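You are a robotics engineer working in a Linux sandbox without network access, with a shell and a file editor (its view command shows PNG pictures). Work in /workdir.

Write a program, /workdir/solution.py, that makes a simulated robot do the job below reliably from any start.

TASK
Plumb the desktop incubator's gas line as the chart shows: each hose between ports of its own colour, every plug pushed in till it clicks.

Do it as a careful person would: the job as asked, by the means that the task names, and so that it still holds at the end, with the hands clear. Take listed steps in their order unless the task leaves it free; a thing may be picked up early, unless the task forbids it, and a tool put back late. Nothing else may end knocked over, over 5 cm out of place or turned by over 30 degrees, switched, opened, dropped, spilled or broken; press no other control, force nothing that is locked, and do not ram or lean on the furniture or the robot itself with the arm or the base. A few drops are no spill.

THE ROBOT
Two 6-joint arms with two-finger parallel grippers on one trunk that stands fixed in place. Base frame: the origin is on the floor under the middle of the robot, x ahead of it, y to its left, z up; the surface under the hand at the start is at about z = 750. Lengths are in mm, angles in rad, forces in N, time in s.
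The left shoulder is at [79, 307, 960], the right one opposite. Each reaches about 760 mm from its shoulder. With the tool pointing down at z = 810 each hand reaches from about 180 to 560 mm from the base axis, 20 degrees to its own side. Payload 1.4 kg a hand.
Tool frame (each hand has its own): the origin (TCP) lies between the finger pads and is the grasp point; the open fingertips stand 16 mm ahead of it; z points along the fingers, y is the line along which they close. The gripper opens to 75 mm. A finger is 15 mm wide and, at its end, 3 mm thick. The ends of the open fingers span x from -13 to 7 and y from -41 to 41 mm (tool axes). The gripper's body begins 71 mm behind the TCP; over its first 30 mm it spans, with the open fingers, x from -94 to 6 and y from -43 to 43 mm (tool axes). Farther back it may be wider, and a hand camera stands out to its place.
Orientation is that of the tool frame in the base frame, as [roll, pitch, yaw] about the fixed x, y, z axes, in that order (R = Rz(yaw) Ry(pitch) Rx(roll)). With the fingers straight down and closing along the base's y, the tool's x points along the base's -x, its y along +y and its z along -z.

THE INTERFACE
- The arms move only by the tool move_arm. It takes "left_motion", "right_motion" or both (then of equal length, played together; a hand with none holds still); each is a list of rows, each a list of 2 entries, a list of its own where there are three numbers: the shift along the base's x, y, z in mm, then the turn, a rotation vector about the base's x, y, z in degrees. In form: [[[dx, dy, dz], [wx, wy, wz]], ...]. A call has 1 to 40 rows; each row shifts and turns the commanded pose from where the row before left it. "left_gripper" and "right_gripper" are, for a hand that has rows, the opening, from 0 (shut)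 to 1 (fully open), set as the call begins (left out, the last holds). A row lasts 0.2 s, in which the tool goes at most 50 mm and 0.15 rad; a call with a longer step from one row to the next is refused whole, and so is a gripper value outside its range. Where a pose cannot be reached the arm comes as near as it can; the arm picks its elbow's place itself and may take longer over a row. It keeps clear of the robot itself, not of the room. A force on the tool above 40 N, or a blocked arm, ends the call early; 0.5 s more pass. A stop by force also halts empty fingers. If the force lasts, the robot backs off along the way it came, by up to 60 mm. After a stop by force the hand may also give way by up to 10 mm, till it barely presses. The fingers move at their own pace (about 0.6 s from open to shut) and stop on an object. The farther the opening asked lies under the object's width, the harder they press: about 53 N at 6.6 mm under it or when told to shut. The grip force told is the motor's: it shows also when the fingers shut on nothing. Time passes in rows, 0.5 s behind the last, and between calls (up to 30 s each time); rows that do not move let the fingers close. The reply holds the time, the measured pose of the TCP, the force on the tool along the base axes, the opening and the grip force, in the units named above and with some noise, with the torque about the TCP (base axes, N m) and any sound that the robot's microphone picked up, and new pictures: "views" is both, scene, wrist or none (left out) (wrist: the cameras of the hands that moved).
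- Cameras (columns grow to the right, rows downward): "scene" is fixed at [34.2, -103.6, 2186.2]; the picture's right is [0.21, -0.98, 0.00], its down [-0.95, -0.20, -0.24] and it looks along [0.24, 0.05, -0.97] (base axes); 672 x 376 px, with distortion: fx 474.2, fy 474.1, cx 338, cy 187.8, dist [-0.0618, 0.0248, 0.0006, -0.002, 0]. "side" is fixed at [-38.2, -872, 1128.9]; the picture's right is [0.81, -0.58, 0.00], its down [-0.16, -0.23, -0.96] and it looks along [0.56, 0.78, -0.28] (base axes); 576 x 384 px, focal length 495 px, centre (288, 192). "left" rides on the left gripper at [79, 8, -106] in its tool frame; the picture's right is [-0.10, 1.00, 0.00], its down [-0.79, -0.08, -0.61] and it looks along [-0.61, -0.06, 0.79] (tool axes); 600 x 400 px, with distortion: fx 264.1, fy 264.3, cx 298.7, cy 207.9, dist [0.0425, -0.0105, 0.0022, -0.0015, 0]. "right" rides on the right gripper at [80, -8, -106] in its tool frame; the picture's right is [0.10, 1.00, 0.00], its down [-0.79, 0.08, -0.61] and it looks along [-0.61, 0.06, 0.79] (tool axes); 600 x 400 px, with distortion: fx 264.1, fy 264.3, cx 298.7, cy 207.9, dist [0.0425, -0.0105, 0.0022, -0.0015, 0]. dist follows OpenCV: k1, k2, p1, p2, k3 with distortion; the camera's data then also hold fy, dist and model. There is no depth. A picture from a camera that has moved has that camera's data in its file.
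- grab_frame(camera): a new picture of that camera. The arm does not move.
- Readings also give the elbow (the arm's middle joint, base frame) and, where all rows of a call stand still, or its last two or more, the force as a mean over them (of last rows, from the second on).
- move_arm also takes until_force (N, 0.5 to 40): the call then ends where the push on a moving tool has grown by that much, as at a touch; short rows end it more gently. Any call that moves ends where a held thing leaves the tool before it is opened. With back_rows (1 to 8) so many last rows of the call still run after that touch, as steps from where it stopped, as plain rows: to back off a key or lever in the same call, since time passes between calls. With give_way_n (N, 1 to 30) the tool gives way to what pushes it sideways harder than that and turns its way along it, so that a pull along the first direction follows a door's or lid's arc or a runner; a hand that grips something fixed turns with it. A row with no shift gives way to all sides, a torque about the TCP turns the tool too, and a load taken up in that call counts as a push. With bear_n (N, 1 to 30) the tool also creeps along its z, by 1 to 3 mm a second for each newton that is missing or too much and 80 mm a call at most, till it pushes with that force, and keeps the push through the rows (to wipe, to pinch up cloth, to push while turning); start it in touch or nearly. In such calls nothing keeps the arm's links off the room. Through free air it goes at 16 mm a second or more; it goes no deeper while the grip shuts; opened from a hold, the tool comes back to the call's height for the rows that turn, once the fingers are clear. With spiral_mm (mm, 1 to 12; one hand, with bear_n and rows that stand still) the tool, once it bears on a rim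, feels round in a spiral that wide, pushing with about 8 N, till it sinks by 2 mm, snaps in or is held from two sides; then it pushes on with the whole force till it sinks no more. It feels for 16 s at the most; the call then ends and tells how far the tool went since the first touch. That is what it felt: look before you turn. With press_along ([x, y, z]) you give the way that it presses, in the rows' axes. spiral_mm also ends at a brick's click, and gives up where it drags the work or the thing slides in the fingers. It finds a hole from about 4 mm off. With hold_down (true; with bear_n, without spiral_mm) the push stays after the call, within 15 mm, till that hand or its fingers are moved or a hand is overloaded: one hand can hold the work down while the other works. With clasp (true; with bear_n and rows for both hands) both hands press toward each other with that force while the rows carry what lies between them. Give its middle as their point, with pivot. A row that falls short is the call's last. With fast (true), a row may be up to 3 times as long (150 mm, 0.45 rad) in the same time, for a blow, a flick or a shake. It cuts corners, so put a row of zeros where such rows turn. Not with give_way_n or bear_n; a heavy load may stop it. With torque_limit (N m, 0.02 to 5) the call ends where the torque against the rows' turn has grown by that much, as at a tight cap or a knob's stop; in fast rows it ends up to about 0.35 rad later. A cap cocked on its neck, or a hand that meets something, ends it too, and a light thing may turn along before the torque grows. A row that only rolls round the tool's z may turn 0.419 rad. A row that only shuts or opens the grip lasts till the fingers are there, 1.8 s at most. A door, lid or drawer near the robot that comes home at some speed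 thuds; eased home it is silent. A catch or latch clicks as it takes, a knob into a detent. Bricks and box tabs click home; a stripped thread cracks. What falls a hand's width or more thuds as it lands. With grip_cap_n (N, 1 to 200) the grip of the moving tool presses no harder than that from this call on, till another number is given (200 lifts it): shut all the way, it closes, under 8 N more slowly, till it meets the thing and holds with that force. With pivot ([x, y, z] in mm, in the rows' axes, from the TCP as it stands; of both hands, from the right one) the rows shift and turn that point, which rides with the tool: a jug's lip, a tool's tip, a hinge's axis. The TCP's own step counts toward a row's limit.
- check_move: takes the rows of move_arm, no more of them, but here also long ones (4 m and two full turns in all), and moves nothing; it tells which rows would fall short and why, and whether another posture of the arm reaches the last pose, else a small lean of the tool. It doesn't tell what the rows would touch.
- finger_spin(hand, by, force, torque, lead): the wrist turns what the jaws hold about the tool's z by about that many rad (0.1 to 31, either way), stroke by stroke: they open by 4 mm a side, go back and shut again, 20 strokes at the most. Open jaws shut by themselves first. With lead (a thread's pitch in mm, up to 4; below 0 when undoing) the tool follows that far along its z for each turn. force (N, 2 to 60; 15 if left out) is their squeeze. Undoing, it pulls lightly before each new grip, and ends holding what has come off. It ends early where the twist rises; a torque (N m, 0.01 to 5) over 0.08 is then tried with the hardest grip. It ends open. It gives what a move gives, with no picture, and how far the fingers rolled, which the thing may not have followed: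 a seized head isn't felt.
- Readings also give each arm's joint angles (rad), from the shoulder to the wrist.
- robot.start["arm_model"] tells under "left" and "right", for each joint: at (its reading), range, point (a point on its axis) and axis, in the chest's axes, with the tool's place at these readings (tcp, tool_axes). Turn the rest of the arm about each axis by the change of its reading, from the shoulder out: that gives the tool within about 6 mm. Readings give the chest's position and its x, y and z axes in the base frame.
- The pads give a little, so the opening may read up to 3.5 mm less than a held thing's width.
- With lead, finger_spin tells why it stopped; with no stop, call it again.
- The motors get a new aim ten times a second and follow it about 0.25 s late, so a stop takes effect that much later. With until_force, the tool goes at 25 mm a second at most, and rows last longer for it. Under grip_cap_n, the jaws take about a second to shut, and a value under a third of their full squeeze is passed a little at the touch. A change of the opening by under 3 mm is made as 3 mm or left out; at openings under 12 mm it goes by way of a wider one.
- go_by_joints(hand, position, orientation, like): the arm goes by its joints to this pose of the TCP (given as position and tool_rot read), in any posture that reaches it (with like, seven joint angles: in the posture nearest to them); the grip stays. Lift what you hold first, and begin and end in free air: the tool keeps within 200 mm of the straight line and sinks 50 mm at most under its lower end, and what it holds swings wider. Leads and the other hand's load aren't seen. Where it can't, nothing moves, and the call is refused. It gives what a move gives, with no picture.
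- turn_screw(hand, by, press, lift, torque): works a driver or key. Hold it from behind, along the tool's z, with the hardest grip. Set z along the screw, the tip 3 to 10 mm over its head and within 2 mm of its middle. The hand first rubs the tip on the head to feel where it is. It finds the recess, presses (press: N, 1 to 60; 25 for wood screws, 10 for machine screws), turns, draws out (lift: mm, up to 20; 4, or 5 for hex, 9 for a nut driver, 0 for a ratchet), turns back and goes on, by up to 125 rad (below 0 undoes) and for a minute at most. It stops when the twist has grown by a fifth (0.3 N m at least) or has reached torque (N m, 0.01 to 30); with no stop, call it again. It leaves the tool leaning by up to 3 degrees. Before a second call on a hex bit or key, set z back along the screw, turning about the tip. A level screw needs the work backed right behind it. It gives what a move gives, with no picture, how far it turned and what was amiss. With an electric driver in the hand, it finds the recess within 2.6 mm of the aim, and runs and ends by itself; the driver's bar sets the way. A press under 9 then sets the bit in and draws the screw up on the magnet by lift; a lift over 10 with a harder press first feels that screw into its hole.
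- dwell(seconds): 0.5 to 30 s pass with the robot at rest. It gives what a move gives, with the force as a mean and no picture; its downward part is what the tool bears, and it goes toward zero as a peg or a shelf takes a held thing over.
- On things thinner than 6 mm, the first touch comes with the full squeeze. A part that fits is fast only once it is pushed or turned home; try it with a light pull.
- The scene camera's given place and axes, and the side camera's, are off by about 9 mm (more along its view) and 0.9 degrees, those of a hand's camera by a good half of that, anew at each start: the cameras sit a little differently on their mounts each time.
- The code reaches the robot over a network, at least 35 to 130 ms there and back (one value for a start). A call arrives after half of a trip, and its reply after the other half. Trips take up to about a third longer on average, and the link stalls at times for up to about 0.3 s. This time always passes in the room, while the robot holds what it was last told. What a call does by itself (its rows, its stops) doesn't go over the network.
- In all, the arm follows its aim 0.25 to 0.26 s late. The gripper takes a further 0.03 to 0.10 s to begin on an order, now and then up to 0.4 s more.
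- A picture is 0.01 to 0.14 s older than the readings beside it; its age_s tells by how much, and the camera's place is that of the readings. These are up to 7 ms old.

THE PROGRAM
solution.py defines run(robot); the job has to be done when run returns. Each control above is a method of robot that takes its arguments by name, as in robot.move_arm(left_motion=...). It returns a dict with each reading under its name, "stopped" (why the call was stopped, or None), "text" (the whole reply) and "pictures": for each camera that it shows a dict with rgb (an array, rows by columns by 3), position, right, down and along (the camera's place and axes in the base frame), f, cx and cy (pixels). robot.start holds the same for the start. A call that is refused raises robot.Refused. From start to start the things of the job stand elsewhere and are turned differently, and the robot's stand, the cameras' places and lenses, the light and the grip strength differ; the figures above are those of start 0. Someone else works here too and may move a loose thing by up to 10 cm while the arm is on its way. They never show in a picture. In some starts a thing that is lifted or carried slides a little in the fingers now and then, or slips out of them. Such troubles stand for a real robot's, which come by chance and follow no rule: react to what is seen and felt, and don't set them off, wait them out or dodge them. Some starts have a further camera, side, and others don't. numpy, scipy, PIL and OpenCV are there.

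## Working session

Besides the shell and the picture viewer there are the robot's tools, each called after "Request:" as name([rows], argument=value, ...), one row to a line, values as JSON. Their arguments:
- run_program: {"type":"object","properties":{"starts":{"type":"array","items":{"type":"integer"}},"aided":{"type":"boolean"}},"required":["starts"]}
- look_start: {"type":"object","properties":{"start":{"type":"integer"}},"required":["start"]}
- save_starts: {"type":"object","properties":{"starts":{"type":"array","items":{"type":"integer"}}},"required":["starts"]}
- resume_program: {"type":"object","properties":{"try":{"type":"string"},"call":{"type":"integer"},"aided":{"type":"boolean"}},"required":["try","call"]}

Start 0 reads:
t: 0.0
left_position: [296.0, 406.0, 1000.5]
left_tool_rot: [-3.14, -0.016, -3.124]
left_ft_force: [0.6, 0.2, -0.8]
left_wrist_torque: [-0.01, 0.01, 0.0]
left_finger_gap: 75.0
left_grip_force: 0.0
left_joint angles: [-0.363, 0.12, 0.0, 1.618, 1.417, 1.574, -0.346]
left_elbow: [108.9, 318.0, 1222.1]
right_position: [301.8, -254.0, 1000.5]
right_tool_rot: [3.129, -0.002, -3.14]
right_ft_force: [-0.2, -0.4, 0.0]
right_wrist_torque: [-0.01, 0.01, 0.01]
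right_finger_gap: 75.0
right_grip_force: 0.1
right_joint angles: [0.152, 0.068, 0.0, 1.676, 1.4, 1.559, 0.15]
right_elbow: [96.9, -294.0, 1223.0]
chest position: [-0.1, -0.0, 960.0]
chest axes: [[1.0, 0.0, 0.0], [0.0, 1.0, 0.0], [0.0, 0.0, 1.0]]
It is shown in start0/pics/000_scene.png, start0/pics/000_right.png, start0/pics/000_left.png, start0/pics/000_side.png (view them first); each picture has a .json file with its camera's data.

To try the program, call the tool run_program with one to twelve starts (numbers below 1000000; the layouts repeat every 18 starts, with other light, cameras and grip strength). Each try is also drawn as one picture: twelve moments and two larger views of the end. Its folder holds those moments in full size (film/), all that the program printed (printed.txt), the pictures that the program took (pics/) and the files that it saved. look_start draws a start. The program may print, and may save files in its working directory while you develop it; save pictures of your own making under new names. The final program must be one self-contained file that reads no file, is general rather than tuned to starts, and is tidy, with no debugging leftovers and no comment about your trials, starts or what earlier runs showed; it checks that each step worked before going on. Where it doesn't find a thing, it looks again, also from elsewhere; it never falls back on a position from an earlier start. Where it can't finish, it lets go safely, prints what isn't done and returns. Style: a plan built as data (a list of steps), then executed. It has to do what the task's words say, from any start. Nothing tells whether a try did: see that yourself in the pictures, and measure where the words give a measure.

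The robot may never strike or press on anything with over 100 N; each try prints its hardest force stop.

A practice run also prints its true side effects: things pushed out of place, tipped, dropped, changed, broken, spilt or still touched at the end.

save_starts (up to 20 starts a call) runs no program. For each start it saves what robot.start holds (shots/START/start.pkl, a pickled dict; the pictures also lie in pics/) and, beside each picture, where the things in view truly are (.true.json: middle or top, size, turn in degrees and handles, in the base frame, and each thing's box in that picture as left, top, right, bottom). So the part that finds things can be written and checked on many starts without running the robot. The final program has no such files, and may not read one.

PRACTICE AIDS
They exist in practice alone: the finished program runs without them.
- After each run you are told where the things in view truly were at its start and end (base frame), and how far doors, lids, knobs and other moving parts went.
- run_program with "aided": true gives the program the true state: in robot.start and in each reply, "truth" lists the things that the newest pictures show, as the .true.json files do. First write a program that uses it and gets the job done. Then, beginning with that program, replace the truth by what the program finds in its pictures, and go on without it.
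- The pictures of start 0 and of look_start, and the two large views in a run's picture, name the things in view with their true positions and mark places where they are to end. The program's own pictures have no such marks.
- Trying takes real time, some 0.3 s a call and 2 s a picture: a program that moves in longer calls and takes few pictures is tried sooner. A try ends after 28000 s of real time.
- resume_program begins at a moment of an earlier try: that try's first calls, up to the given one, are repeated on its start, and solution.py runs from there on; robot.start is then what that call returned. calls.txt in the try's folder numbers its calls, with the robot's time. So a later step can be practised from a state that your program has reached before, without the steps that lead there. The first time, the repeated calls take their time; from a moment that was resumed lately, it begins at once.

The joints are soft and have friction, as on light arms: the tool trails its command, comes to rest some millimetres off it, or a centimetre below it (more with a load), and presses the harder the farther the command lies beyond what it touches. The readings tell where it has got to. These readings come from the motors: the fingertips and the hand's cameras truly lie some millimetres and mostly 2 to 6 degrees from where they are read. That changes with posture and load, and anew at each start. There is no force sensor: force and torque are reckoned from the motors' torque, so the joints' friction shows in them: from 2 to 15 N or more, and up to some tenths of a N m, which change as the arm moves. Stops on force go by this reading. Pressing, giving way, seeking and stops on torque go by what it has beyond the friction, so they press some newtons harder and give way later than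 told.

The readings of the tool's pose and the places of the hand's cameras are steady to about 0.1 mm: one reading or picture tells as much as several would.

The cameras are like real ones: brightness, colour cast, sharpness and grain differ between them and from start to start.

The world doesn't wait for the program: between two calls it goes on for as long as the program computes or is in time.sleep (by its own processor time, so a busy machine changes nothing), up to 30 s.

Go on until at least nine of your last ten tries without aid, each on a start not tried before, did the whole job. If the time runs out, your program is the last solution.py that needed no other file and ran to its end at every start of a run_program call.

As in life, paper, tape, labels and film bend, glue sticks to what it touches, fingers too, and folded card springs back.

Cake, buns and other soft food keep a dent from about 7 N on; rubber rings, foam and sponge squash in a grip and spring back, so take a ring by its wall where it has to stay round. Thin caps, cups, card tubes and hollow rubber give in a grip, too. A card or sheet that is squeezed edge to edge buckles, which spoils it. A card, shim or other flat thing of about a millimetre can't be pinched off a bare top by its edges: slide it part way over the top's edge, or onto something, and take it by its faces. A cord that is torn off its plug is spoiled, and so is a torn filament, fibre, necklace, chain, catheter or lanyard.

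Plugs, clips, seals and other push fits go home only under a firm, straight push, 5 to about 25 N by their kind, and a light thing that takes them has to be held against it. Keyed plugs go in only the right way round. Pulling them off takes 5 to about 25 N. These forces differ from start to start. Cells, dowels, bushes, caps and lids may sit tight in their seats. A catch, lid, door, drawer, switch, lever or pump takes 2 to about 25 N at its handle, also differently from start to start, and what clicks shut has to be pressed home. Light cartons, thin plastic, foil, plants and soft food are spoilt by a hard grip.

```bash
cd /workdir; ls -laR . | head -50; cat start0/pics/*.json; nproc; free -g; python3 -V; pip list 2>/dev/null
```

```text
.:
total 16
drwxr-xr-x  4 agent agent 4096 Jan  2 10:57 .
drwxr-xr-x 22 root  root  4096 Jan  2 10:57 ..
drwxr-xr-x  2 agent agent 4096 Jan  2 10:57 pics
drwxr-xr-x  3 agent agent 4096 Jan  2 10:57 start0

./pics:
total 8
drwxr-xr-x 2 agent agent 4096 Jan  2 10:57 .
drwxr-xr-x 4 agent agent 4096 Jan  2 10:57 ..

./start0:
total 12
drwxr-xr-x 3 agent agent 4096 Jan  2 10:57 .
drwxr-xr-x 4 agent agent 4096 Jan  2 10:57 ..
drwxr-xr-x 2 agent agent 4096 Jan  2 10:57 pics

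./start0/pics:
total 1396
drwxr-xr-x 2 agent agent   4096 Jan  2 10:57 .
drwxr-xr-x 3 agent agent   4096 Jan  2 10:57 ..
-rw-r--r-- 1 agent agent    275 Jan  1  1970 000_left.json
-rw-r--r-- 1 agent agent 311416 Jan  1  1970 000_left.png
-rw-r--r-- 1 agent agent    274 Jan  1  1970 000_right.json
-rw-r--r-- 1 agent agent 363213 Jan  1  1970 000_right.png
-rw-r--r-- 1 agent agent    273 Jan  1  1970 000_scene.json
-rw-r--r-- 1 agent agent 372816 Jan  1  1970 000_scene.png
-rw-r--r-- 1 agent agent    197 Jan  1  1970 000_side.json
-rw-r--r-- 1 agent agent 345058 Jan  1  1970 000_side.png
{"position": [218.3, 411.7, 1108.7], "right": [0.0813, 0.9967, -0.0039], "down": [0.797, -0.0626, 0.6008], "along": [0.5986, -0.052, -0.7994], "f": 264.1, "cx": 298.7, "cy": 207.9, "fy": 264.3, "dist": [0.0425, -0.0105, 0.0022, -0.0015, 0], "model": "radial", "age_s": 0.037}{"position": [222.0, -264.6, 1106.5], "right": [-0.0984, 0.9951, 0.0114], "down": [0.787, 0.0708, 0.6128], "along": [0.609, 0.0693, -0.7901], "f": 264.1, "cx": 298.7, "cy": 207.9, "fy": 264.3, "dist": [0.0425, -0.0105, 0.0022, -0.0015, 0], "model": "radial", "age_s": 0.026}{"position": [34.2, -103.6, 2186.2], "right": [0.2105, -0.9776, 0.0], "down": [-0.9485, -0.2042, -0.242], "along": [0.2366, 0.0509, -0.9703], "f": 474.2, "cx": 338.0, "cy": 187.8, "fy": 474.1, "dist": [-0.0618, 0.0248, 0.0006, -0.002, 0], "model": "radial", "age_s": 0.027}{"position": [-38.2, -872.0, 1128.9], "right": [0.8145, -0.5802, 0.0], "down": [-0.1637, -0.2298, -0.9594], "along": [0.5566, 0.7814, -0.2821], "f": 495.3, "cx": 288.0, "cy": 192.0, "age_s": 0.027}2
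               total        used        free      shared  buff/cache   available
Mem:               3           0           3           0           0           3
Swap:              0           0           0
Python 3.13.15
```

View /workdir/start0/pics/000_scene.png

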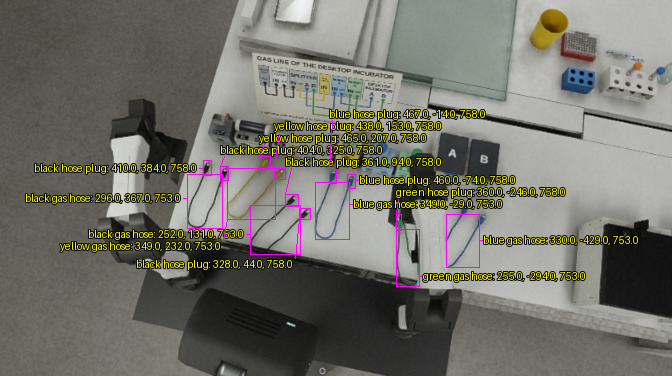

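View /workdir/start0/pics/000_right.png

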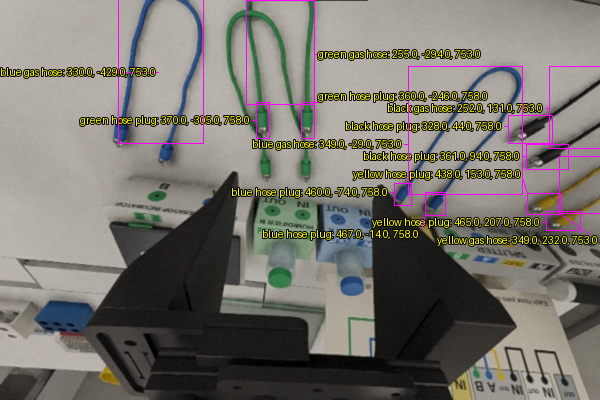

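View /workdir/start0/pics/000_left.png

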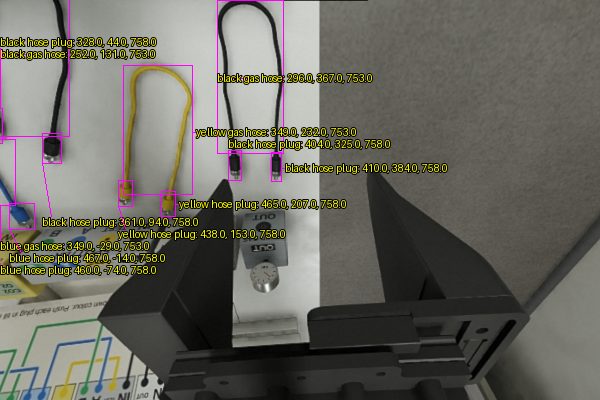

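View /workdir/start0/pics/000_side.png

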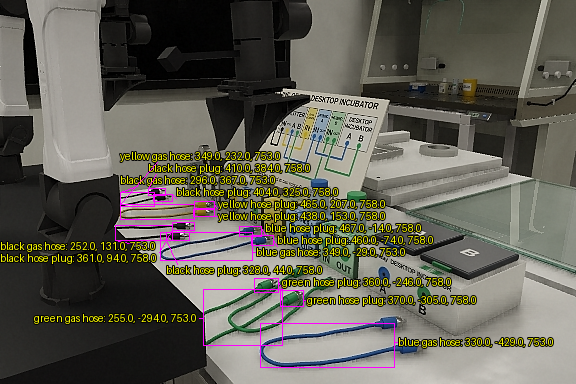

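Request:
save_starts(starts=[0,1,2,3,4,5,6,7,8,9,10,11,12,13,14,15,16,17])

```text
shots/0: start.pkl, pics/000_scene.true.json, pics/000_right.true.json, pics/000_left.true.json, pics/000_side.true.json
shots/1: start.pkl, pics/000_scene.true.json, pics/000_right.true.json, pics/000_left.true.json, pics/000_side.true.json
shots/2: start.pkl, pics/000_scene.true.json, pics/000_right.true.json, pics/000_left.true.json, pics/000_side.true.json
shots/3: start.pkl, pics/000_scene.true.json, pics/000_right.true.json, pics/000_left.true.json, pics/000_side.true.json
shots/4: start.pkl, pics/000_scene.true.json, pics/000_right.true.json, pics/000_left.true.json, pics/000_side.true.json
shots/5: start.pkl, pics/000_scene.true.json, pics/000_right.true.json, pics/000_left.true.json, pics/000_side.true.json
shots/6: start.pkl, pics/000_scene.true.json, pics/000_right.true.json, pics/000_left.true.json, pics/000_side.true.json
shots/7: start.pkl, pics/000_scene.true.json, pics/000_right.true.json, pics/000_left.true.json, pics/000_side.true.json
shots/8: start.pkl, pics/000_scene.true.json, pics/000_right.true.json, pics/000_left.true.json, pics/000_side.true.json
shots/9: start.pkl, pics/000_scene.true.json, pics/000_right.true.json, pics/000_left.true.json, pics/000_side.true.json
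shots/10: start.pkl, pics/000_scene.true.json, pics/000_right.true.json, pics/000_left.true.json, pics/000_side.true.json
shots/11: start.pkl, pics/000_scene.true.json, pics/000_right.true.json, pics/000_left.true.json, pics/000_side.true.json
shots/12: start.pkl, pics/000_scene.true.json, pics/000_right.true.json, pics/000_left.true.json, pics/000_side.true.json
shots/13: start.pkl, pics/000_scene.true.json, pics/000_right.true.json, pics/000_left.true.json, pics/000_side.true.json
shots/14: start.pkl, pics/000_scene.true.json, pics/000_right.true.json, pics/000_left.true.json, pics/000_side.true.json
shots/15: start.pkl, pics/000_scene.true.json, pics/000_right.true.json, pics/000_left.true.json, pics/000_side.true.json
shots/16: start.pkl, pics/000_scene.true.json, pics/000_right.true.json, pics/000_left.true.json, pics/000_side.true.json
shots/17: start.pkl, pics/000_scene.true.json, pics/000_right.true.json, pics/000_left.true.json, pics/000_side.true.json
```

```bash
cd /workdir; ls shots/0 shots/0/pics; for f in shots/0/pics/*.true.json; do echo $f; cat $f; echo; done | head -c 9000; python3 -c "
import pickle
d=pickle.load(open('shots/0/start.pkl','rb'))
for k,v in d.items():
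    if k=='pictures':
        for c,p in v.items(): print(c,{a:(b if a!='rgb' else b.shape) for a,b in p.items()})
    else: print(k,repr(v))
"
```

```text
shots/0:
pics
start.pkl

shots/0/pics:
000_left.json
000_left.png
000_left.true.json
000_right.json
000_right.png
000_right.true.json
000_scene.json
000_scene.png
000_scene.true.json
000_side.json
000_side.png
000_side.true.json
shots/0/pics/000_left.true.json
{"time_s": 0.0, "things": [{"name": "black gas hose", "centre": [296.0, 367.0, 753.0], "corners": [[231.0, 396.0, 753.0], [227.0, 346.0, 753.0], [382.0, 327.0, 758.0], [389.0, 387.0, 758.0]], "top_z": 758.0, "box": [217, 0, 283, 153]}, {"name": "black hose plug", "centre": [410.0, 384.0, 758.0], "size": [16.0, 16.0, 48.0], "yaw": -97.0, "tilt": 90, "foot_top_z": [750.0, 766.0], "box": [271, 152, 281, 181]}, {"name": "black hose plug", "centre": [404.0, 325.0, 758.0], "size": [16.0, 16.0, 48.0], "yaw": -97.0, "tilt": 90, "foot_top_z": [750.0, 766.0], "box": [228, 150, 241, 180]}, {"name": "black gas hose", "centre": [252.0, 131.0, 753.0], "corners": [[207.0, 187.0, 753.0], [181.0, 145.0, 752.0], [310.0, 56.0, 758.0], [343.0, 106.0, 758.0]], "top_z": 758.0, "box": [-18, -4, 69, 136]}, {"name": "black hose plug", "centre": [361.0, 94.0, 758.0], "size": [16.0, 16.0, 48.0], "yaw": -124.0, "tilt": 90, "foot_top_z": [750.0, 766.0], "box": [42, 133, 61, 163]}, {"name": "black hose plug", "centre": [328.0, 44.0, 758.0], "size": [16.0, 16.0, 48.0], "yaw": -124.0, "tilt": 90, "foot_top_z": [750.0, 766.0], "box": [-19, 108, 2, 143]}, {"name": "yellow gas hose", "centre": [349.0, 232.0, 753.0], "corners": [[299.0, 287.0, 753.0], [274.0, 244.0, 753.0], [418.0, 163.0, 758.0], [445.0, 216.0, 758.0]], "top_z": 758.0, "box": [123, 65, 192, 194]}, {"name": "yellow hose plug", "centre":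 [465.0, 207.0, 758.0], "size": [16.0, 16.0, 48.0], "yaw": -117.0, "tilt": 90, "foot_top_z": [750.0, 766.0], "box": [161, 191, 175, 216]}, {"name": "yellow hose plug", "centre": [438.0, 153.0, 758.0], "size": [16.0, 16.0, 48.0], "yaw": -117.0, "tilt": 90, "foot_top_z": [750.0, 766.0], "box": [118, 180, 132, 206]}, {"name": "blue gas hose", "centre": [349.0, -29.0, 753.0], "corners": [[277.0, -3.0, 752.0], [272.0, -44.0, 753.0], [438.0, -71.0, 758.0], [446.0, -11.0, 758.0]], "top_z": 758.0, "box": [-24, 139, 15, 205]}, {"name": "blue hose plug", "centre": [467.0, -14.0, 758.0], "size": [16.0, 16.0, 48.0], "yaw": -97.0, "tilt": 90, "foot_top_z": [750.0, 766.0], "box": [9, 203, 34, 229]}, {"name": "blue hose plug", "centre": [460.0, -74.0, 758.0], "size": [16.0, 16.0, 48.0], "yaw": -97.0, "tilt": 90, "foot_top_z": [750.0, 766.0], "box": [-25, 206, -10, 228]}, {"name": "green gas hose", "centre": [255.0, -294.0, 753.0], "corners": [[339.0, -249.0, 758.0], [184.0, -284.0, 752.0], [189.0, -329.0, 752.0], [349.0, -309.0, 758.0]], "top_z": 758.0}, {"name": "green hose plug", "centre": [360.0, -246.0, 758.0], "size": [16.0, 16.0, 48.0], "yaw": -80.0, "tilt": 90, "foot_top_z": [750.0, 766.0]}, {"name": "green hose plug", "centre": [370.0, -305.0, 758.0], "size": [16.0, 16.0, 48.0], "yaw": -80.0, "tilt": 90, "foot_top_z": [750.0, 766.0]}, {"name": "blue gas hose", "centre": [330.0, -429.0, 753.0], "corners": [[273.0, -380.0, 752.0], [258.0, -418.0, 752.0], [402.0, -490.0, 758.0], [425.0, -435.0, 758.0]], "top_z": 758.0}]}
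shots/0/pics/000_right.true.json
{"time_s": 0.0, "things": [{"name": "black gas hose", "centre": [296.0, 367.0, 753.0], "corners": [[231.0, 396.0, 753.0], [227.0, 346.0, 753.0], [382.0, 327.0, 758.0], [389.0, 387.0, 758.0]], "top_z": 758.0}, {"name": "black hose plug", "centre": [410.0, 384.0, 758.0], "size": [16.0, 16.0, 48.0], "yaw": -97.0, "tilt": 90, "foot_top_z": [750.0, 766.0]}, {"name": "black hose plug", "centre": [404.0, 325.0, 758.0], "size": [16.0, 16.0, 48.0], "yaw": -97.0, "tilt": 90, "foot_top_z": [750.0, 766.0]}, {"name": "black gas hose", "centre": [252.0, 131.0, 753.0], "corners": [[207.0, 187.0, 753.0], [181.0, 145.0, 752.0], [310.0, 56.0, 758.0], [343.0, 106.0, 758.0]], "top_z": 758.0, "box": [549, 66, 619, 148]}, {"name": "black hose plug", "centre": [361.0, 94.0, 758.0], "size": [16.0, 16.0, 48.0], "yaw": -124.0, "tilt": 90, "foot_top_z": [750.0, 766.0], "box": [526, 144, 568, 169]}, {"name": "black hose plug", "centre": [328.0, 44.0, 758.0], "size": [16.0, 16.0, 48.0], "yaw": -124.0, "tilt": 90, "foot_top_z": [750.0, 766.0], "box": [508, 115, 552, 143]}, {"name": "yellow gas hose", "centre": [349.0, 232.0, 753.0], "corners": [[299.0, 287.0, 753.0], [274.0, 244.0, 753.0], [418.0, 163.0, 758.0], [445.0, 216.0, 758.0]], "top_z": 758.0, "box": [559, 156, 619, 213]}, {"name": "yellow hose plug", "centre": [465.0, 207.0, 758.0], "size": [16.0, 16.0, 48.0], "yaw": -117.0, "tilt": 90, "foot_top_z": [750.0, 766.0], "box": [546, 211, 580, 230]}, {"name": "yellow hose plug", "centre": [438.0, 153.0, 758.0], "size": [16.0, 16.0, 48.0], "yaw": -117.0, "tilt": 90, "foot_top_z": [750.0, 766.0], "box": [527, 193, 561, 214]}, {"name": "blue gas hose", "centre": [349.0, -29.0, 753.0], "corners": [[277.0, -3.0, 752.0], [272.0, -44.0, 753.0], [438.0, -71.0, 758.0], [446.0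, -11.0, 758.0]], "top_z": 758.0, "box": [408, 66, 522, 194]}, {"name": "blue hose plug", "centre": [467.0, -14.0, 758.0], "size": [16.0, 16.0, 48.0], "yaw": -97.0, "tilt": 90, "foot_top_z": [750.0, 766.0], "box": [425, 192, 445, 215]}, {"name": "blue hose plug", "centre": [460.0, -74.0, 758.0], "size": [16.0, 16.0, 48.0], "yaw": -97.0, "tilt": 90, "foot_top_z": [750.0, 766.0], "box": [394, 183, 411, 205]}, {"name": "green gas hose", "centre": [255.0, -294.0, 753.0], "corners": [[339.0, -249.0, 758.0], [184.0, -284.0, 752.0], [189.0, -329.0, 752.0], [349.0, -309.0, 758.0]], "top_z": 758.0, "box": [246, 0, 314, 104]}, {"name": "green hose plug", "centre": [360.0, -246.0, 758.0], "size": [16.0, 16.0, 48.0], "yaw": -80.0, "tilt": 90, "foot_top_z": [750.0, 766.0], "box": [301, 102, 314, 138]}, {"name": "green hose plug", "centre": [370.0, -305.0, 758.0], "size": [16.0, 16.0, 48.0], "yaw": -80.0, "tilt": 90, "foot_top_z": [750.0, 766.0], "box": [256, 102, 269, 138]}, {"name": "blue gas hose", "centre": [330.0, -429.0, 753.0], "corners": [[273.0, -380.0, 752.0], [258.0, -418.0, 752.0], [402.0, -490.0, 758.0], [425.0, -435.0, 758.0]], "top_z": 758.0, "box": [118, -2, 203, 143]}]}
shots/0/pics/000_scene.true.json
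{"time_s": 0.0, "things": [{"name": "black gas hose", "centre": [296.0, 367.0, 753.0], "corners": [[231.0, 396.0, 753.0], [227.0, 346.0, 753.0], [382.0, 327.0, 758.0], [389.0, 387.0, 758.0]], "top_z": 758.0, "box": [187, 174, 222, 228]}, {"name": "black hose plug", "centre": [410.0, 384.0, 758.0], "size": [16.0, 16.0, 48.0], "yaw": -97.0, "tilt": 90, "foot_top_z": [750.0, 766.0], "box": [203, 160, 211, 175]}, {"name": "black hose plug", "centre": [404.0, 325.0, 758.0], "size": [16.0, 16.0, 48.0], "yaw": -97.0, "tilt": 90, "foot_top_z": [750.0, 766.0], "box": [220, 166, 228, 180]}, {"name": "black gas hose", "centre": [252.0, 131.0, 753.0], "corners": [[207.0, 187.0, 753.0], [181.0, 145.0, 752.0], [310.0, 56.0, 758.0], [343.0, 106.0, 758.0]], "top_z": 758.0, "box": [250, 205, 300, 254]}, {"name": "black hose plug", "centre": [361.0, 94.0, 758.0], "size": [16.0, 16.0, 48.0], "yaw": -124.0, "tilt": 90, "foot_top_z": [750.0, 766.0], "box": [285, 194, 298, 206]}, {"name": "black hose plug", "centre": [328.0, 44.0, 758.0], "size": [16.0, 16.0, 48.0], "yaw": -124.0, "tilt": 90, "foot_top_z": [750.0, 766.0], "box": [299, 208, 310, 219]}, {"name": "yellow gas hose", "centre": [349.0, 232.0, 753.0], "corners": [[299.0, 287.0, 753.0], [274.0, 244.0, 753.0], [418.0, 163.0, 758.0], [445.0, 216.0, 758.0]], "top_z": 758.0, "box": [227, 168, 275, 219]}, {"name": "yellow hose plug", "centre": [465.0, 207.0, 758.0], "size": [16.0, 16.0, 48.0], "yaw": -117.0, "tilt": 90, "foot_top_z": [750.0, 766.0], "box": [259, 156, 270, 169]}, {"name": "yellow hose plug", "centre": [438.0, 153.0, 758.0], "size": [16.0, 16.0, 48.0], "yaw": -117.0, "tilt": 90, "foot_top_z": [750.0, 766.0], "box": [274, 168, 285, 179]}, {"name": "blue gas hose", "centre": [349.0, -29.0, 753.0], "corners": [[277.0, -3.0, 752.0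], [272.0, -44.0, 753.0], [438.0, -71.0, 758.0], [446.0, -11.0, 758.0]], "top_z": 758.0, "box": [315, 182, 349, 239]}, {"name": "blue hose plug", "centre": [467.0, -14.0, 758.0], "size": [16.0, 16.0, 48.0], "yaw": -97.0, "tilt": 90, "foot_top_z": [750.0, 766.0], "box": [329, 169, 336, 183]}, {"name": "blue hose plug", "centre": [460.0, -74.0, 758.0], "size": [16.0, 16.0, 48.0], "yaw": -97.0, "tilt": 90, "foot_top_z": [750.0, 766.0], "box": [347, 174, 355, 188]}, {"name": "green gas hose", "centre": [255.0, -294.0, 753.0], "corners": [[339.0, -249.0, 758.0], [184.0, -284.0, 752.0], [189.0, -329.0, 752.0], [349.0, -309.0, 758.0]], "top_z": 758.0, "box": [396, 229, 419, 286]}, {"name": "green hose plug", "centre": [360.0, -246.0, 758.0], "size": [16.0, 16.0, 48.0], "yaw": -80.0, "tilt": 90, "foot_top_z": [750.0, 766.0], "box": [396, 214, 401, 230]}, {"name": "green hose plug", "centre": [370.0, -305.0, 758.0], "size": [16.0, 16.0, 48.0], "yaw": -80.0, "tilt": 90, "foot_top_z": [750.0, 766.0]}, {"name": "blue gas hose", "centre": [330.0, -429.0, 753.0], "corners": [[273.0, -380.0, 752.0], [258.0, -418.0, 752.0], [402.0, -490.0, 758.0], [425.0, -435.0, 758.0]], "top_z": 758.0, "box": [446, 214, stopped None
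text 't: 0.0\nleft_position: [296.0, 406.0, 1000.5]\nleft_tool_rot: [-3.14, -0.016, -3.124]\nleft_ft_force: [0.6, 0.2, -0.8]\nleft_wrist_torque: [-0.01, 0.01, 0.0]\nleft_finger_gap: 75.0\nleft_grip_force: 0.0\nleft_joint angles: [-0.363, 0.12, 0.0, 1.618, 1.417, 1.574, -0.346]\nleft_elbow: [108.9, 318.0, 1222.1]\nright_position: [301.8, -254.0, 1000.5]\nright_tool_rot: [3.129, -0.002, -3.14]\nright_ft_force: [-0.2, -0.4, 0.0]\nright_wrist_torque: [-0.01, 0.01, 0.01]\nright_finger_gap: 75.0\nright_grip_force: 0.1\nright_joint angles: [0.152, 0.068, 0.0, 1.676, 1.4, 1.559, 0.15]\nright_elbow: [96.9, -294.0, 1223.0]\nchest position: [-0.1, -0.0, 960.0]\nchest axes: [[1.0, 0.0, 0.0], [0.0, 1.0, 0.0], [0.0, 0.0, 1.0]]'
t 0.0
left_position [296.0, 406.0, 1000.5]
left_tool_rot [-3.14, -0.016, -3.124]
left_ft_force [0.6, 0.2, -0.8]
left_wrist_torque [-0.01, 0.01, 0.0]
left_finger_gap 75.0
left_grip_force 0.0
left_joint angles [-0.363, 0.12, 0.0, 1.618, 1.417, 1.574, -0.346]
left_elbow [108.9, 318.0, 1222.1]
right_position [301.8, -254.0, 1000.5]
right_tool_rot [3.129, -0.002, -3.14]
right_ft_force [-0.2, -0.4, 0.0]
right_wrist_torque [-0.01, 0.01, 0.01]
right_finger_gap 75.0
right_grip_force 0.1
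right_joint angles [0.152, 0.068, 0.0, 1.676, 1.4, 1.559, 0.15]
right_elbow [96.9, -294.0, 1223.0]
chest position [-0.1, -0.0, 960.0]
chest axes [[1.0, 0.0, 0.0], [0.0, 1.0, 0.0], [0.0, 0.0, 1.0]]
scene {'position': array([  34.2, -103.6, 2186.2]), 'right': array([ 0.2105, -0.9776,  0.    ]), 'down': array([-0.9485, -0.2042, -0.242 ]), 'along': array([ 0.2366,  0.0509, -0.9703]), 'f': 474.2, 'cx': 338.0, 'cy': 187.8, 'fy': 474.1, 'dist': array([-0.0618,  0.0248,  0.0006, -0.002 ,  0.    ]), 'model': 'radial', 'age_s': 0.027, 'rgb': (376, 672, 3)}
right {'position': array([ 222. , -264.6, 1106.5]), 'right': array([-0.0984,  0.9951,  0.0114]), 'down': array([0.787 , 0.0708, 0.6128]), 'along': array([ 0.609 ,  0.0693, -0.7901]), 'f': 264.1, 'cx': 298.7, 'cy': 207.9, 'fy': 264.3, 'dist': array([ 0.0425, -0.0105,  0.0022, -0.0015,  0.    ]), 'model': 'radial', 'age_s': 0.026, 'rgb': (400, 600, 3)}
left {'position': array([ 218.3,  411.7, 1108.7]), 'right': array([ 0.0813,  0.9967, -0.0039]), 'down': array([ 0.797 , -0.0626,  0.6008]), 'along': array([ 0.5986, -0.052 , -0.7994]), 'f': 264.1, 'cx': 298.7, 'cy': 207.9, 'fy': 264.3, 'dist': array([ 0.0425, -0.0105,  0.0022, -0.0015,  0.    ]), 'model': 'radial', 'age_s': 0.037, 'rgb': (400, 600, 3)}
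side {'position': array([ -38.2, -872. , 1128.9]), 'right': array([ 0.8145, -0.5802,  0.    ]), 'down': array([-0.1637, -0.2298, -0.9594]), 'along': array([ 0.5566,  0.7814, -0.2821]), 'f': 495.3, 'cx': 288.0, 'cy': 192.0, 'age_s': 0.027, 'rgb': (384, 576, 3)}
arm_model {'left': {'at': [-0.3625, 0.12095, 0.0, 1.61844, 1.41808, 1.57464, -0.34558], 'range': [[-2.58309, 3.01942], [-1.53589, 2.05949], [0.0, 0.0], [0.03491, 3.05433], [-1.53589, 1.53589], [0.03491, 3.10669], [-2.05949, 2.05949]], 'point': [[60.0, 300.0, -40.9], [78.7, 307.1, 0.0], [78.7, 307.1, 0.0], [108.5, 318.4, 262.1], [343.8, 407.6, 280.1], [379.6, 421.2, 205.4], [342.1, 407.1, 170.8]], 'axis': [[0.0, 0.0, -1.0], [-0.3546, 0.935, 0.0], [0.0, 0.0, 0.0], [-0.3546, 0.935, 0.0], [-0.3546, 0.935, 0.0], [0.9349, 0.3545, -0.016], [0.0163, 0.0022, 0.9999]], 'slides': [False, False, False, False, False, False, False], 'tcp': [295.9, 406.1, 40.5], 'tool_axes': [[-0.9997, -0.0168, 0.0164], [-0.0168, 0.9999, -0.0019], [-0.0163, -0.0022, -0.9999]]}, 'right': {'at': [0.15219, 0.06754, 0.0, 1.67482, 1.39923, 1.55893, 0.15062], 'range': [[-2.58309, 3.01942], [-1.53589, 2.05949], [0.0, 0.0], [0.03491, 3.05433], [-1.53589, 1.53589], [0.03491, 3.10669], [-2.05949, 2.05949]], 'point': [[60.0, -300.0, -40.9], [79.8, -296.9, 0.0], [79.8, -296.9, 0.0], [97.4, -294.2, 263.4], [346.1, -256.1, 280.7], [385.2, -250.1, 206.7], [346.1, -255.7, 171.4]], 'axis': [[0.0, 0.0, 1.0], [-0.1516, 0.9884, 0.0], [0.0, 0.0, 0.0], [-0.1516, 0.9884, 0.0], [-0.1516, 0.9884, 0.0], [-0.9885, -0.1516, 0.0], [-0.0018, 0.0118, -0.9999]], 'slides': [False, False, False, False, False, False, False], 'tcp': [301.8, -254.2, 40.5], 'tool_axes': [[-1.0, -0.0015, 0.0018], [-0.0015, 0.9999, 0.0118], [-0.0018, 0.0118, -0.9999]]}}
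```

```bash
cd /workdir; mkdir -p tmp; cat > tools_view.py <<'EOF'
import pickle, numpy as np, cv2, sys, json
def load(s): return pickle.load(open(f'/workdir/shots/{s}/start.pkl','rb'))
def save(name,rgb,scale=1):
    im=cv2.resize(rgb,None,fx=scale,fy=scale,interpolation=cv2.INTER_CUBIC) if scale!=1 else rgb
    cv2.imwrite(name,cv2.cvtColor(im,cv2.COLOR_RGB2BGR))
EOF
python3 -c "
from tools_view import *
d=load(0)
p=d['pictures']
save('tmp/a.png',p['scene']['rgb'][30:310,150:530],4)
save('tmp/b.png',p['side']['rgb'],2.5)
save('tmp/c.png',p['right']['rgb'][::-1,::-1].copy(),2.5)
save('tmp/d.png',p['left']['rgb'][::-1,::-1].copy(),2.5)
names=set()
for s in range(18):
  for c in ['scene','side','left','right']:
    try:
      for t in json.load(open(f'shots/{s}/pics/000_{c}.true.json'))['things']: names.add(t['name'])
    except Exception as e: print(e)
print(names)
"
```

```text
{'blue hose plug', 'green hose plug', 'yellow hose plug', 'black gas hose', 'blue gas hose', 'green gas hose', 'yellow gas hose', 'black hose plug'}
```

View /workdir/tmp/a.png

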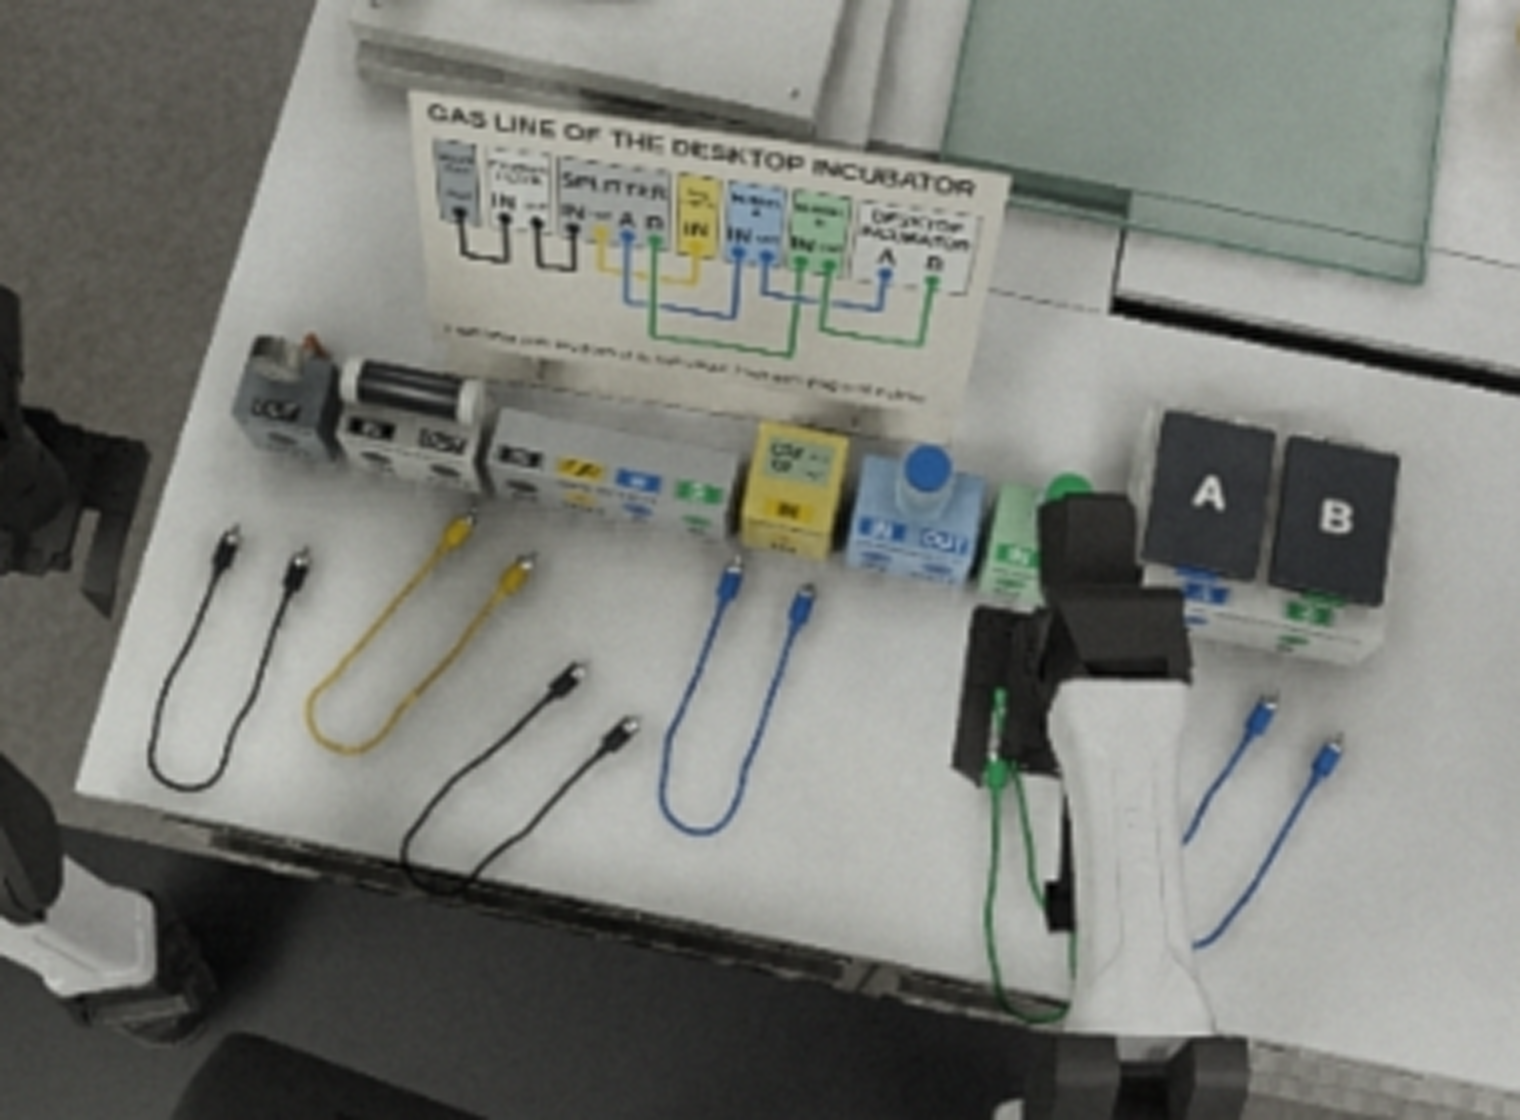

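View /workdir/tmp/b.png

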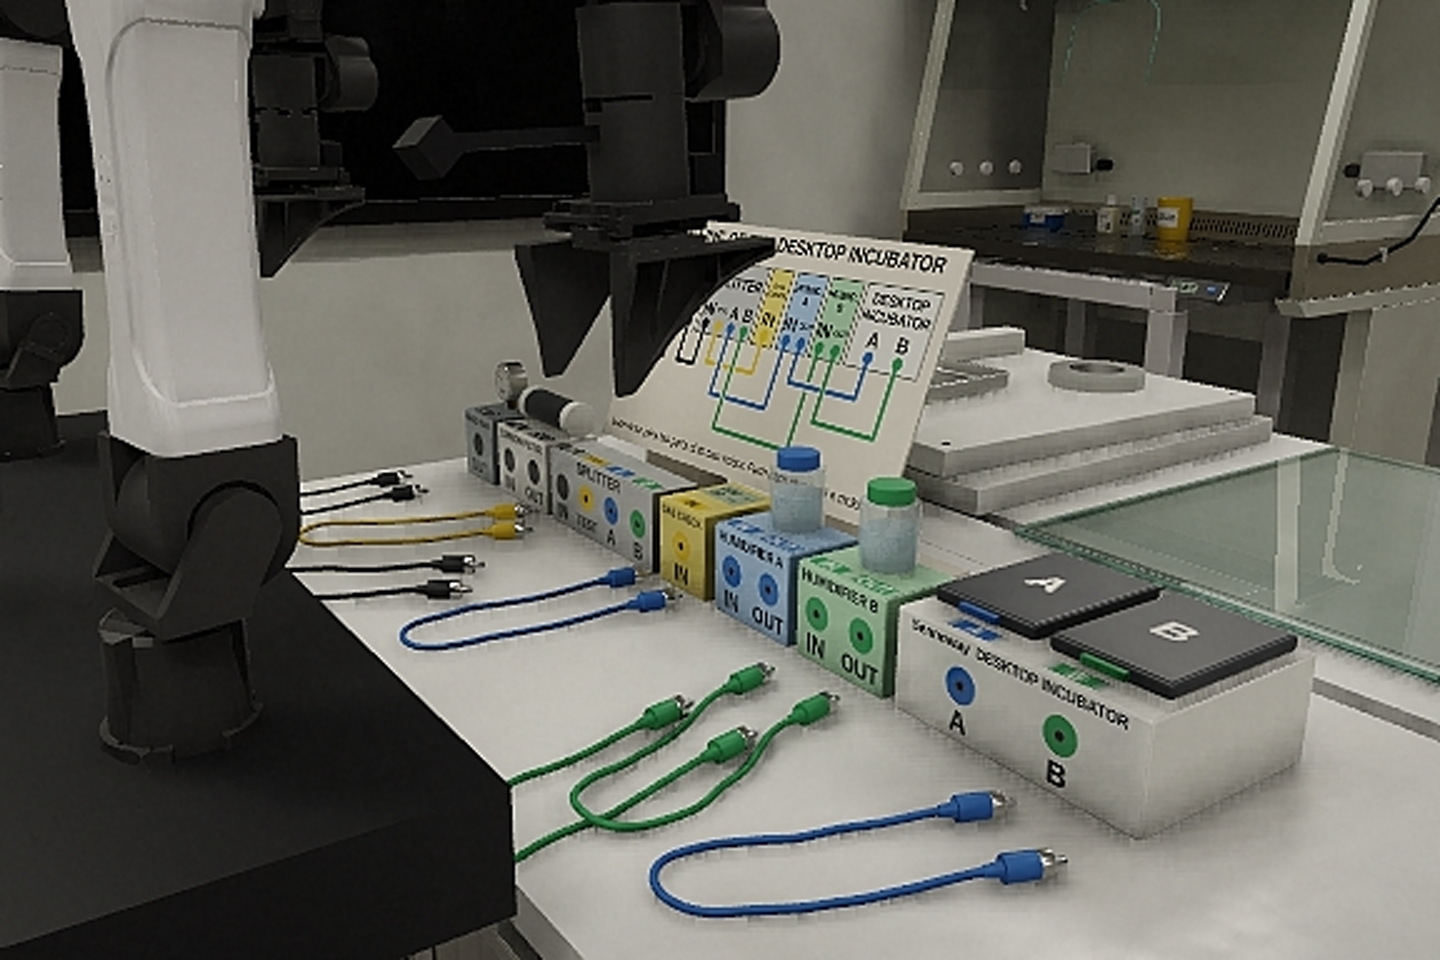

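View /workdir/tmp/c.png

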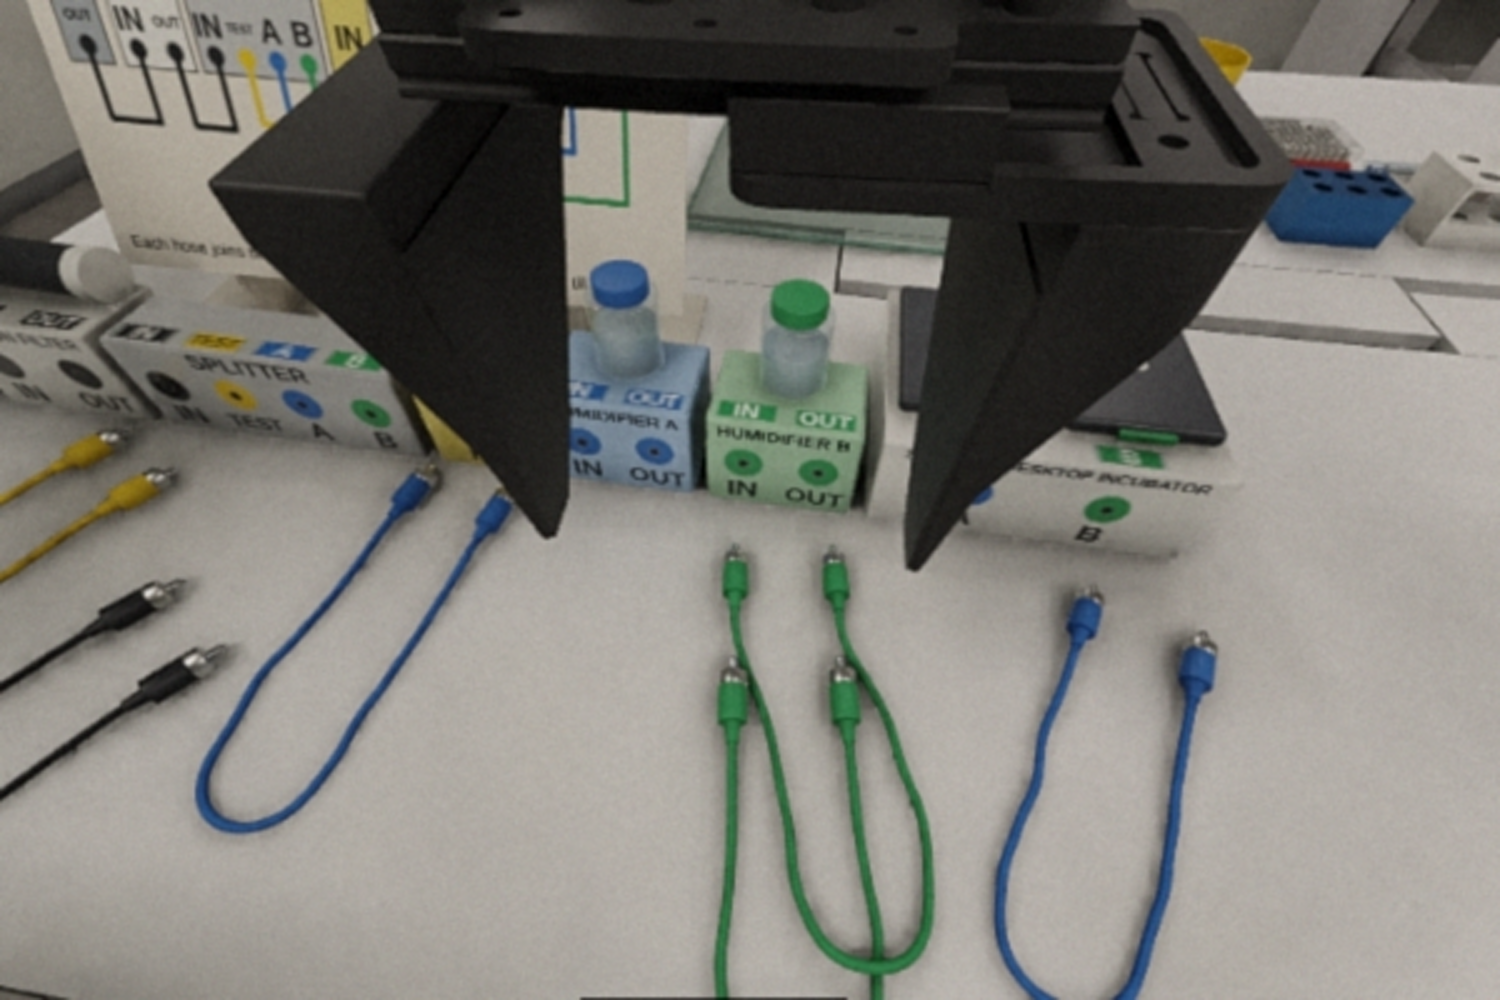

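```bash
cd /workdir; python3 -c "
from tools_view import *
for k in range(3):
  ims=[]
  for s in range(6*k,6*k+6):
    d=load(s); im=d['pictures']['scene']['rgb'].copy()
    cv2.putText(im,str(s),(5,25),0,1,(255,0,0),2); ims.append(im)
    print(s,list(d['pictures']),d['left_position'],d['right_position'],d['chest position'],d['pictures']['scene']['position'])
  save(f'tmp/m{k}.png',np.vstack([np.hstack(ims[i:i+2]) for i in (0,2,4)]),1.3)
"
```

```text
0 ['scene', 'right', 'left', 'side'] [296.0, 406.0, 1000.5] [301.8, -254.0, 1000.5] [-0.1, -0.0, 960.0] [  34.2 -103.6 2186.2]
1 ['scene', 'right', 'left', 'side'] [259.0, 94.7, 1001.1] [285.3, -171.4, 1000.7] [-0.1, 0.0, 960.0] [ 648.8  222.3 1815.8]
2 ['scene', 'right', 'left', 'side'] [266.9, 454.7, 998.9] [290.0, -161.3, 1000.2] [0.1, 0.0, 959.8] [  10.1   56.7 2179.3]
3 ['scene', 'right', 'left', 'side'] [262.0, 464.0, 999.8] [262.9, -458.9, 997.8] [-0.0, 0.2, 960.0] [ 335.1  153.7 1893.3]
4 ['scene', 'right', 'left', 'side'] [291.0, 164.8, 1001.1] [268.5, -450.2, 997.6] [-0.1, -0.1, 960.0] [ 635.9   85.2 2257.2]
5 ['scene', 'right', 'left', 'side'] [278.2, 435.1, 998.6] [290.9, -163.6, 1000.6] [-0.1, -0.0, 959.9] [ -30.4 -106.3 2140.5]
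6 ['scene', 'right', 'left', 'side'] [264.9, 460.3, 1001.0] [261.1, -461.8, 998.5] [0.2, 0.2, 960.0] [ 163.3   29.3 1869.9]
7 ['scene', 'right', 'left', 'side'] [254.5, 470.3, 999.0] [269.1, -451.1, 1019.6] [0.0, 0.0, 960.1] [  74.2  -90.3 1840.3]
8 ['scene', 'right', 'left', 'side'] [294.5, 412.6, 998.0] [319.7, -231.7, 1001.1] [-0.1, 0.1, 959.9] [ 663.7  224.4 1815. ]
9 ['scene', 'right', 'left', 'side'] [271.9, 451.1, 999.0] [292.7, -160.7, 1000.0] [0.2, -0.0, 959.9] [ 223.   -66.9 1868.7]
10 ['scene', 'right', 'left', 'side'] [281.8, 437.4, 998.9] [327.7, -219.4, 1000.3] [-0.1, 0.1, 960.0] [  62.  -151.5 2178.5]
11 ['scene', 'right', 'left', 'side'] [269.6, 21.7, 1003.1] [328.5, -219.2, 1001.2] [-0.2, -0.1, 959.9] [ 570.3   79.1 1856.6]
12 ['scene', 'right', 'left', 'side'] [306.6, 136.6, 999.8] [288.7, -164.6, 1000.2] [-0.0, -0.1, 960.0] [ 573.9  362.5 1809.6]
13 ['scene', 'right', 'left', 'side'] [283.1, 428.0, 996.9] [293.8, -155.0, 1001.0] [0.0, 0.1, 960.0] [   5.    43.8 2164.5]
14 ['scene', 'right', 'left', 'side'] [265.1, 459.4, 999.3] [256.8, -463.1, 996.0] [0.1, -0.2, 960.0] [  20.2   13.8 1473.7]
15 ['scene', 'right', 'left', 'side'] [293.9, 408.0, 998.9] [290.2, -269.0, 1001.0] [-0.0, -0.1, 959.9] [ 247.2  214.8 1826.3]
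16 ['scene', 'right', 'left', 'side'] [301.6, 141.9, 999.9] [244.8, -113.9, 1025.3] [0.1, 0.0, 959.9] [ 617.7  227.2 2205.3]
17 ['scene', 'right', 'left', 'side'] [287.3, 429.8, 1000.2] [240.7, -124.5, 1031.2] [0.2, 0.2, 959.8] [ 539.3    2.9 1867.6]
```

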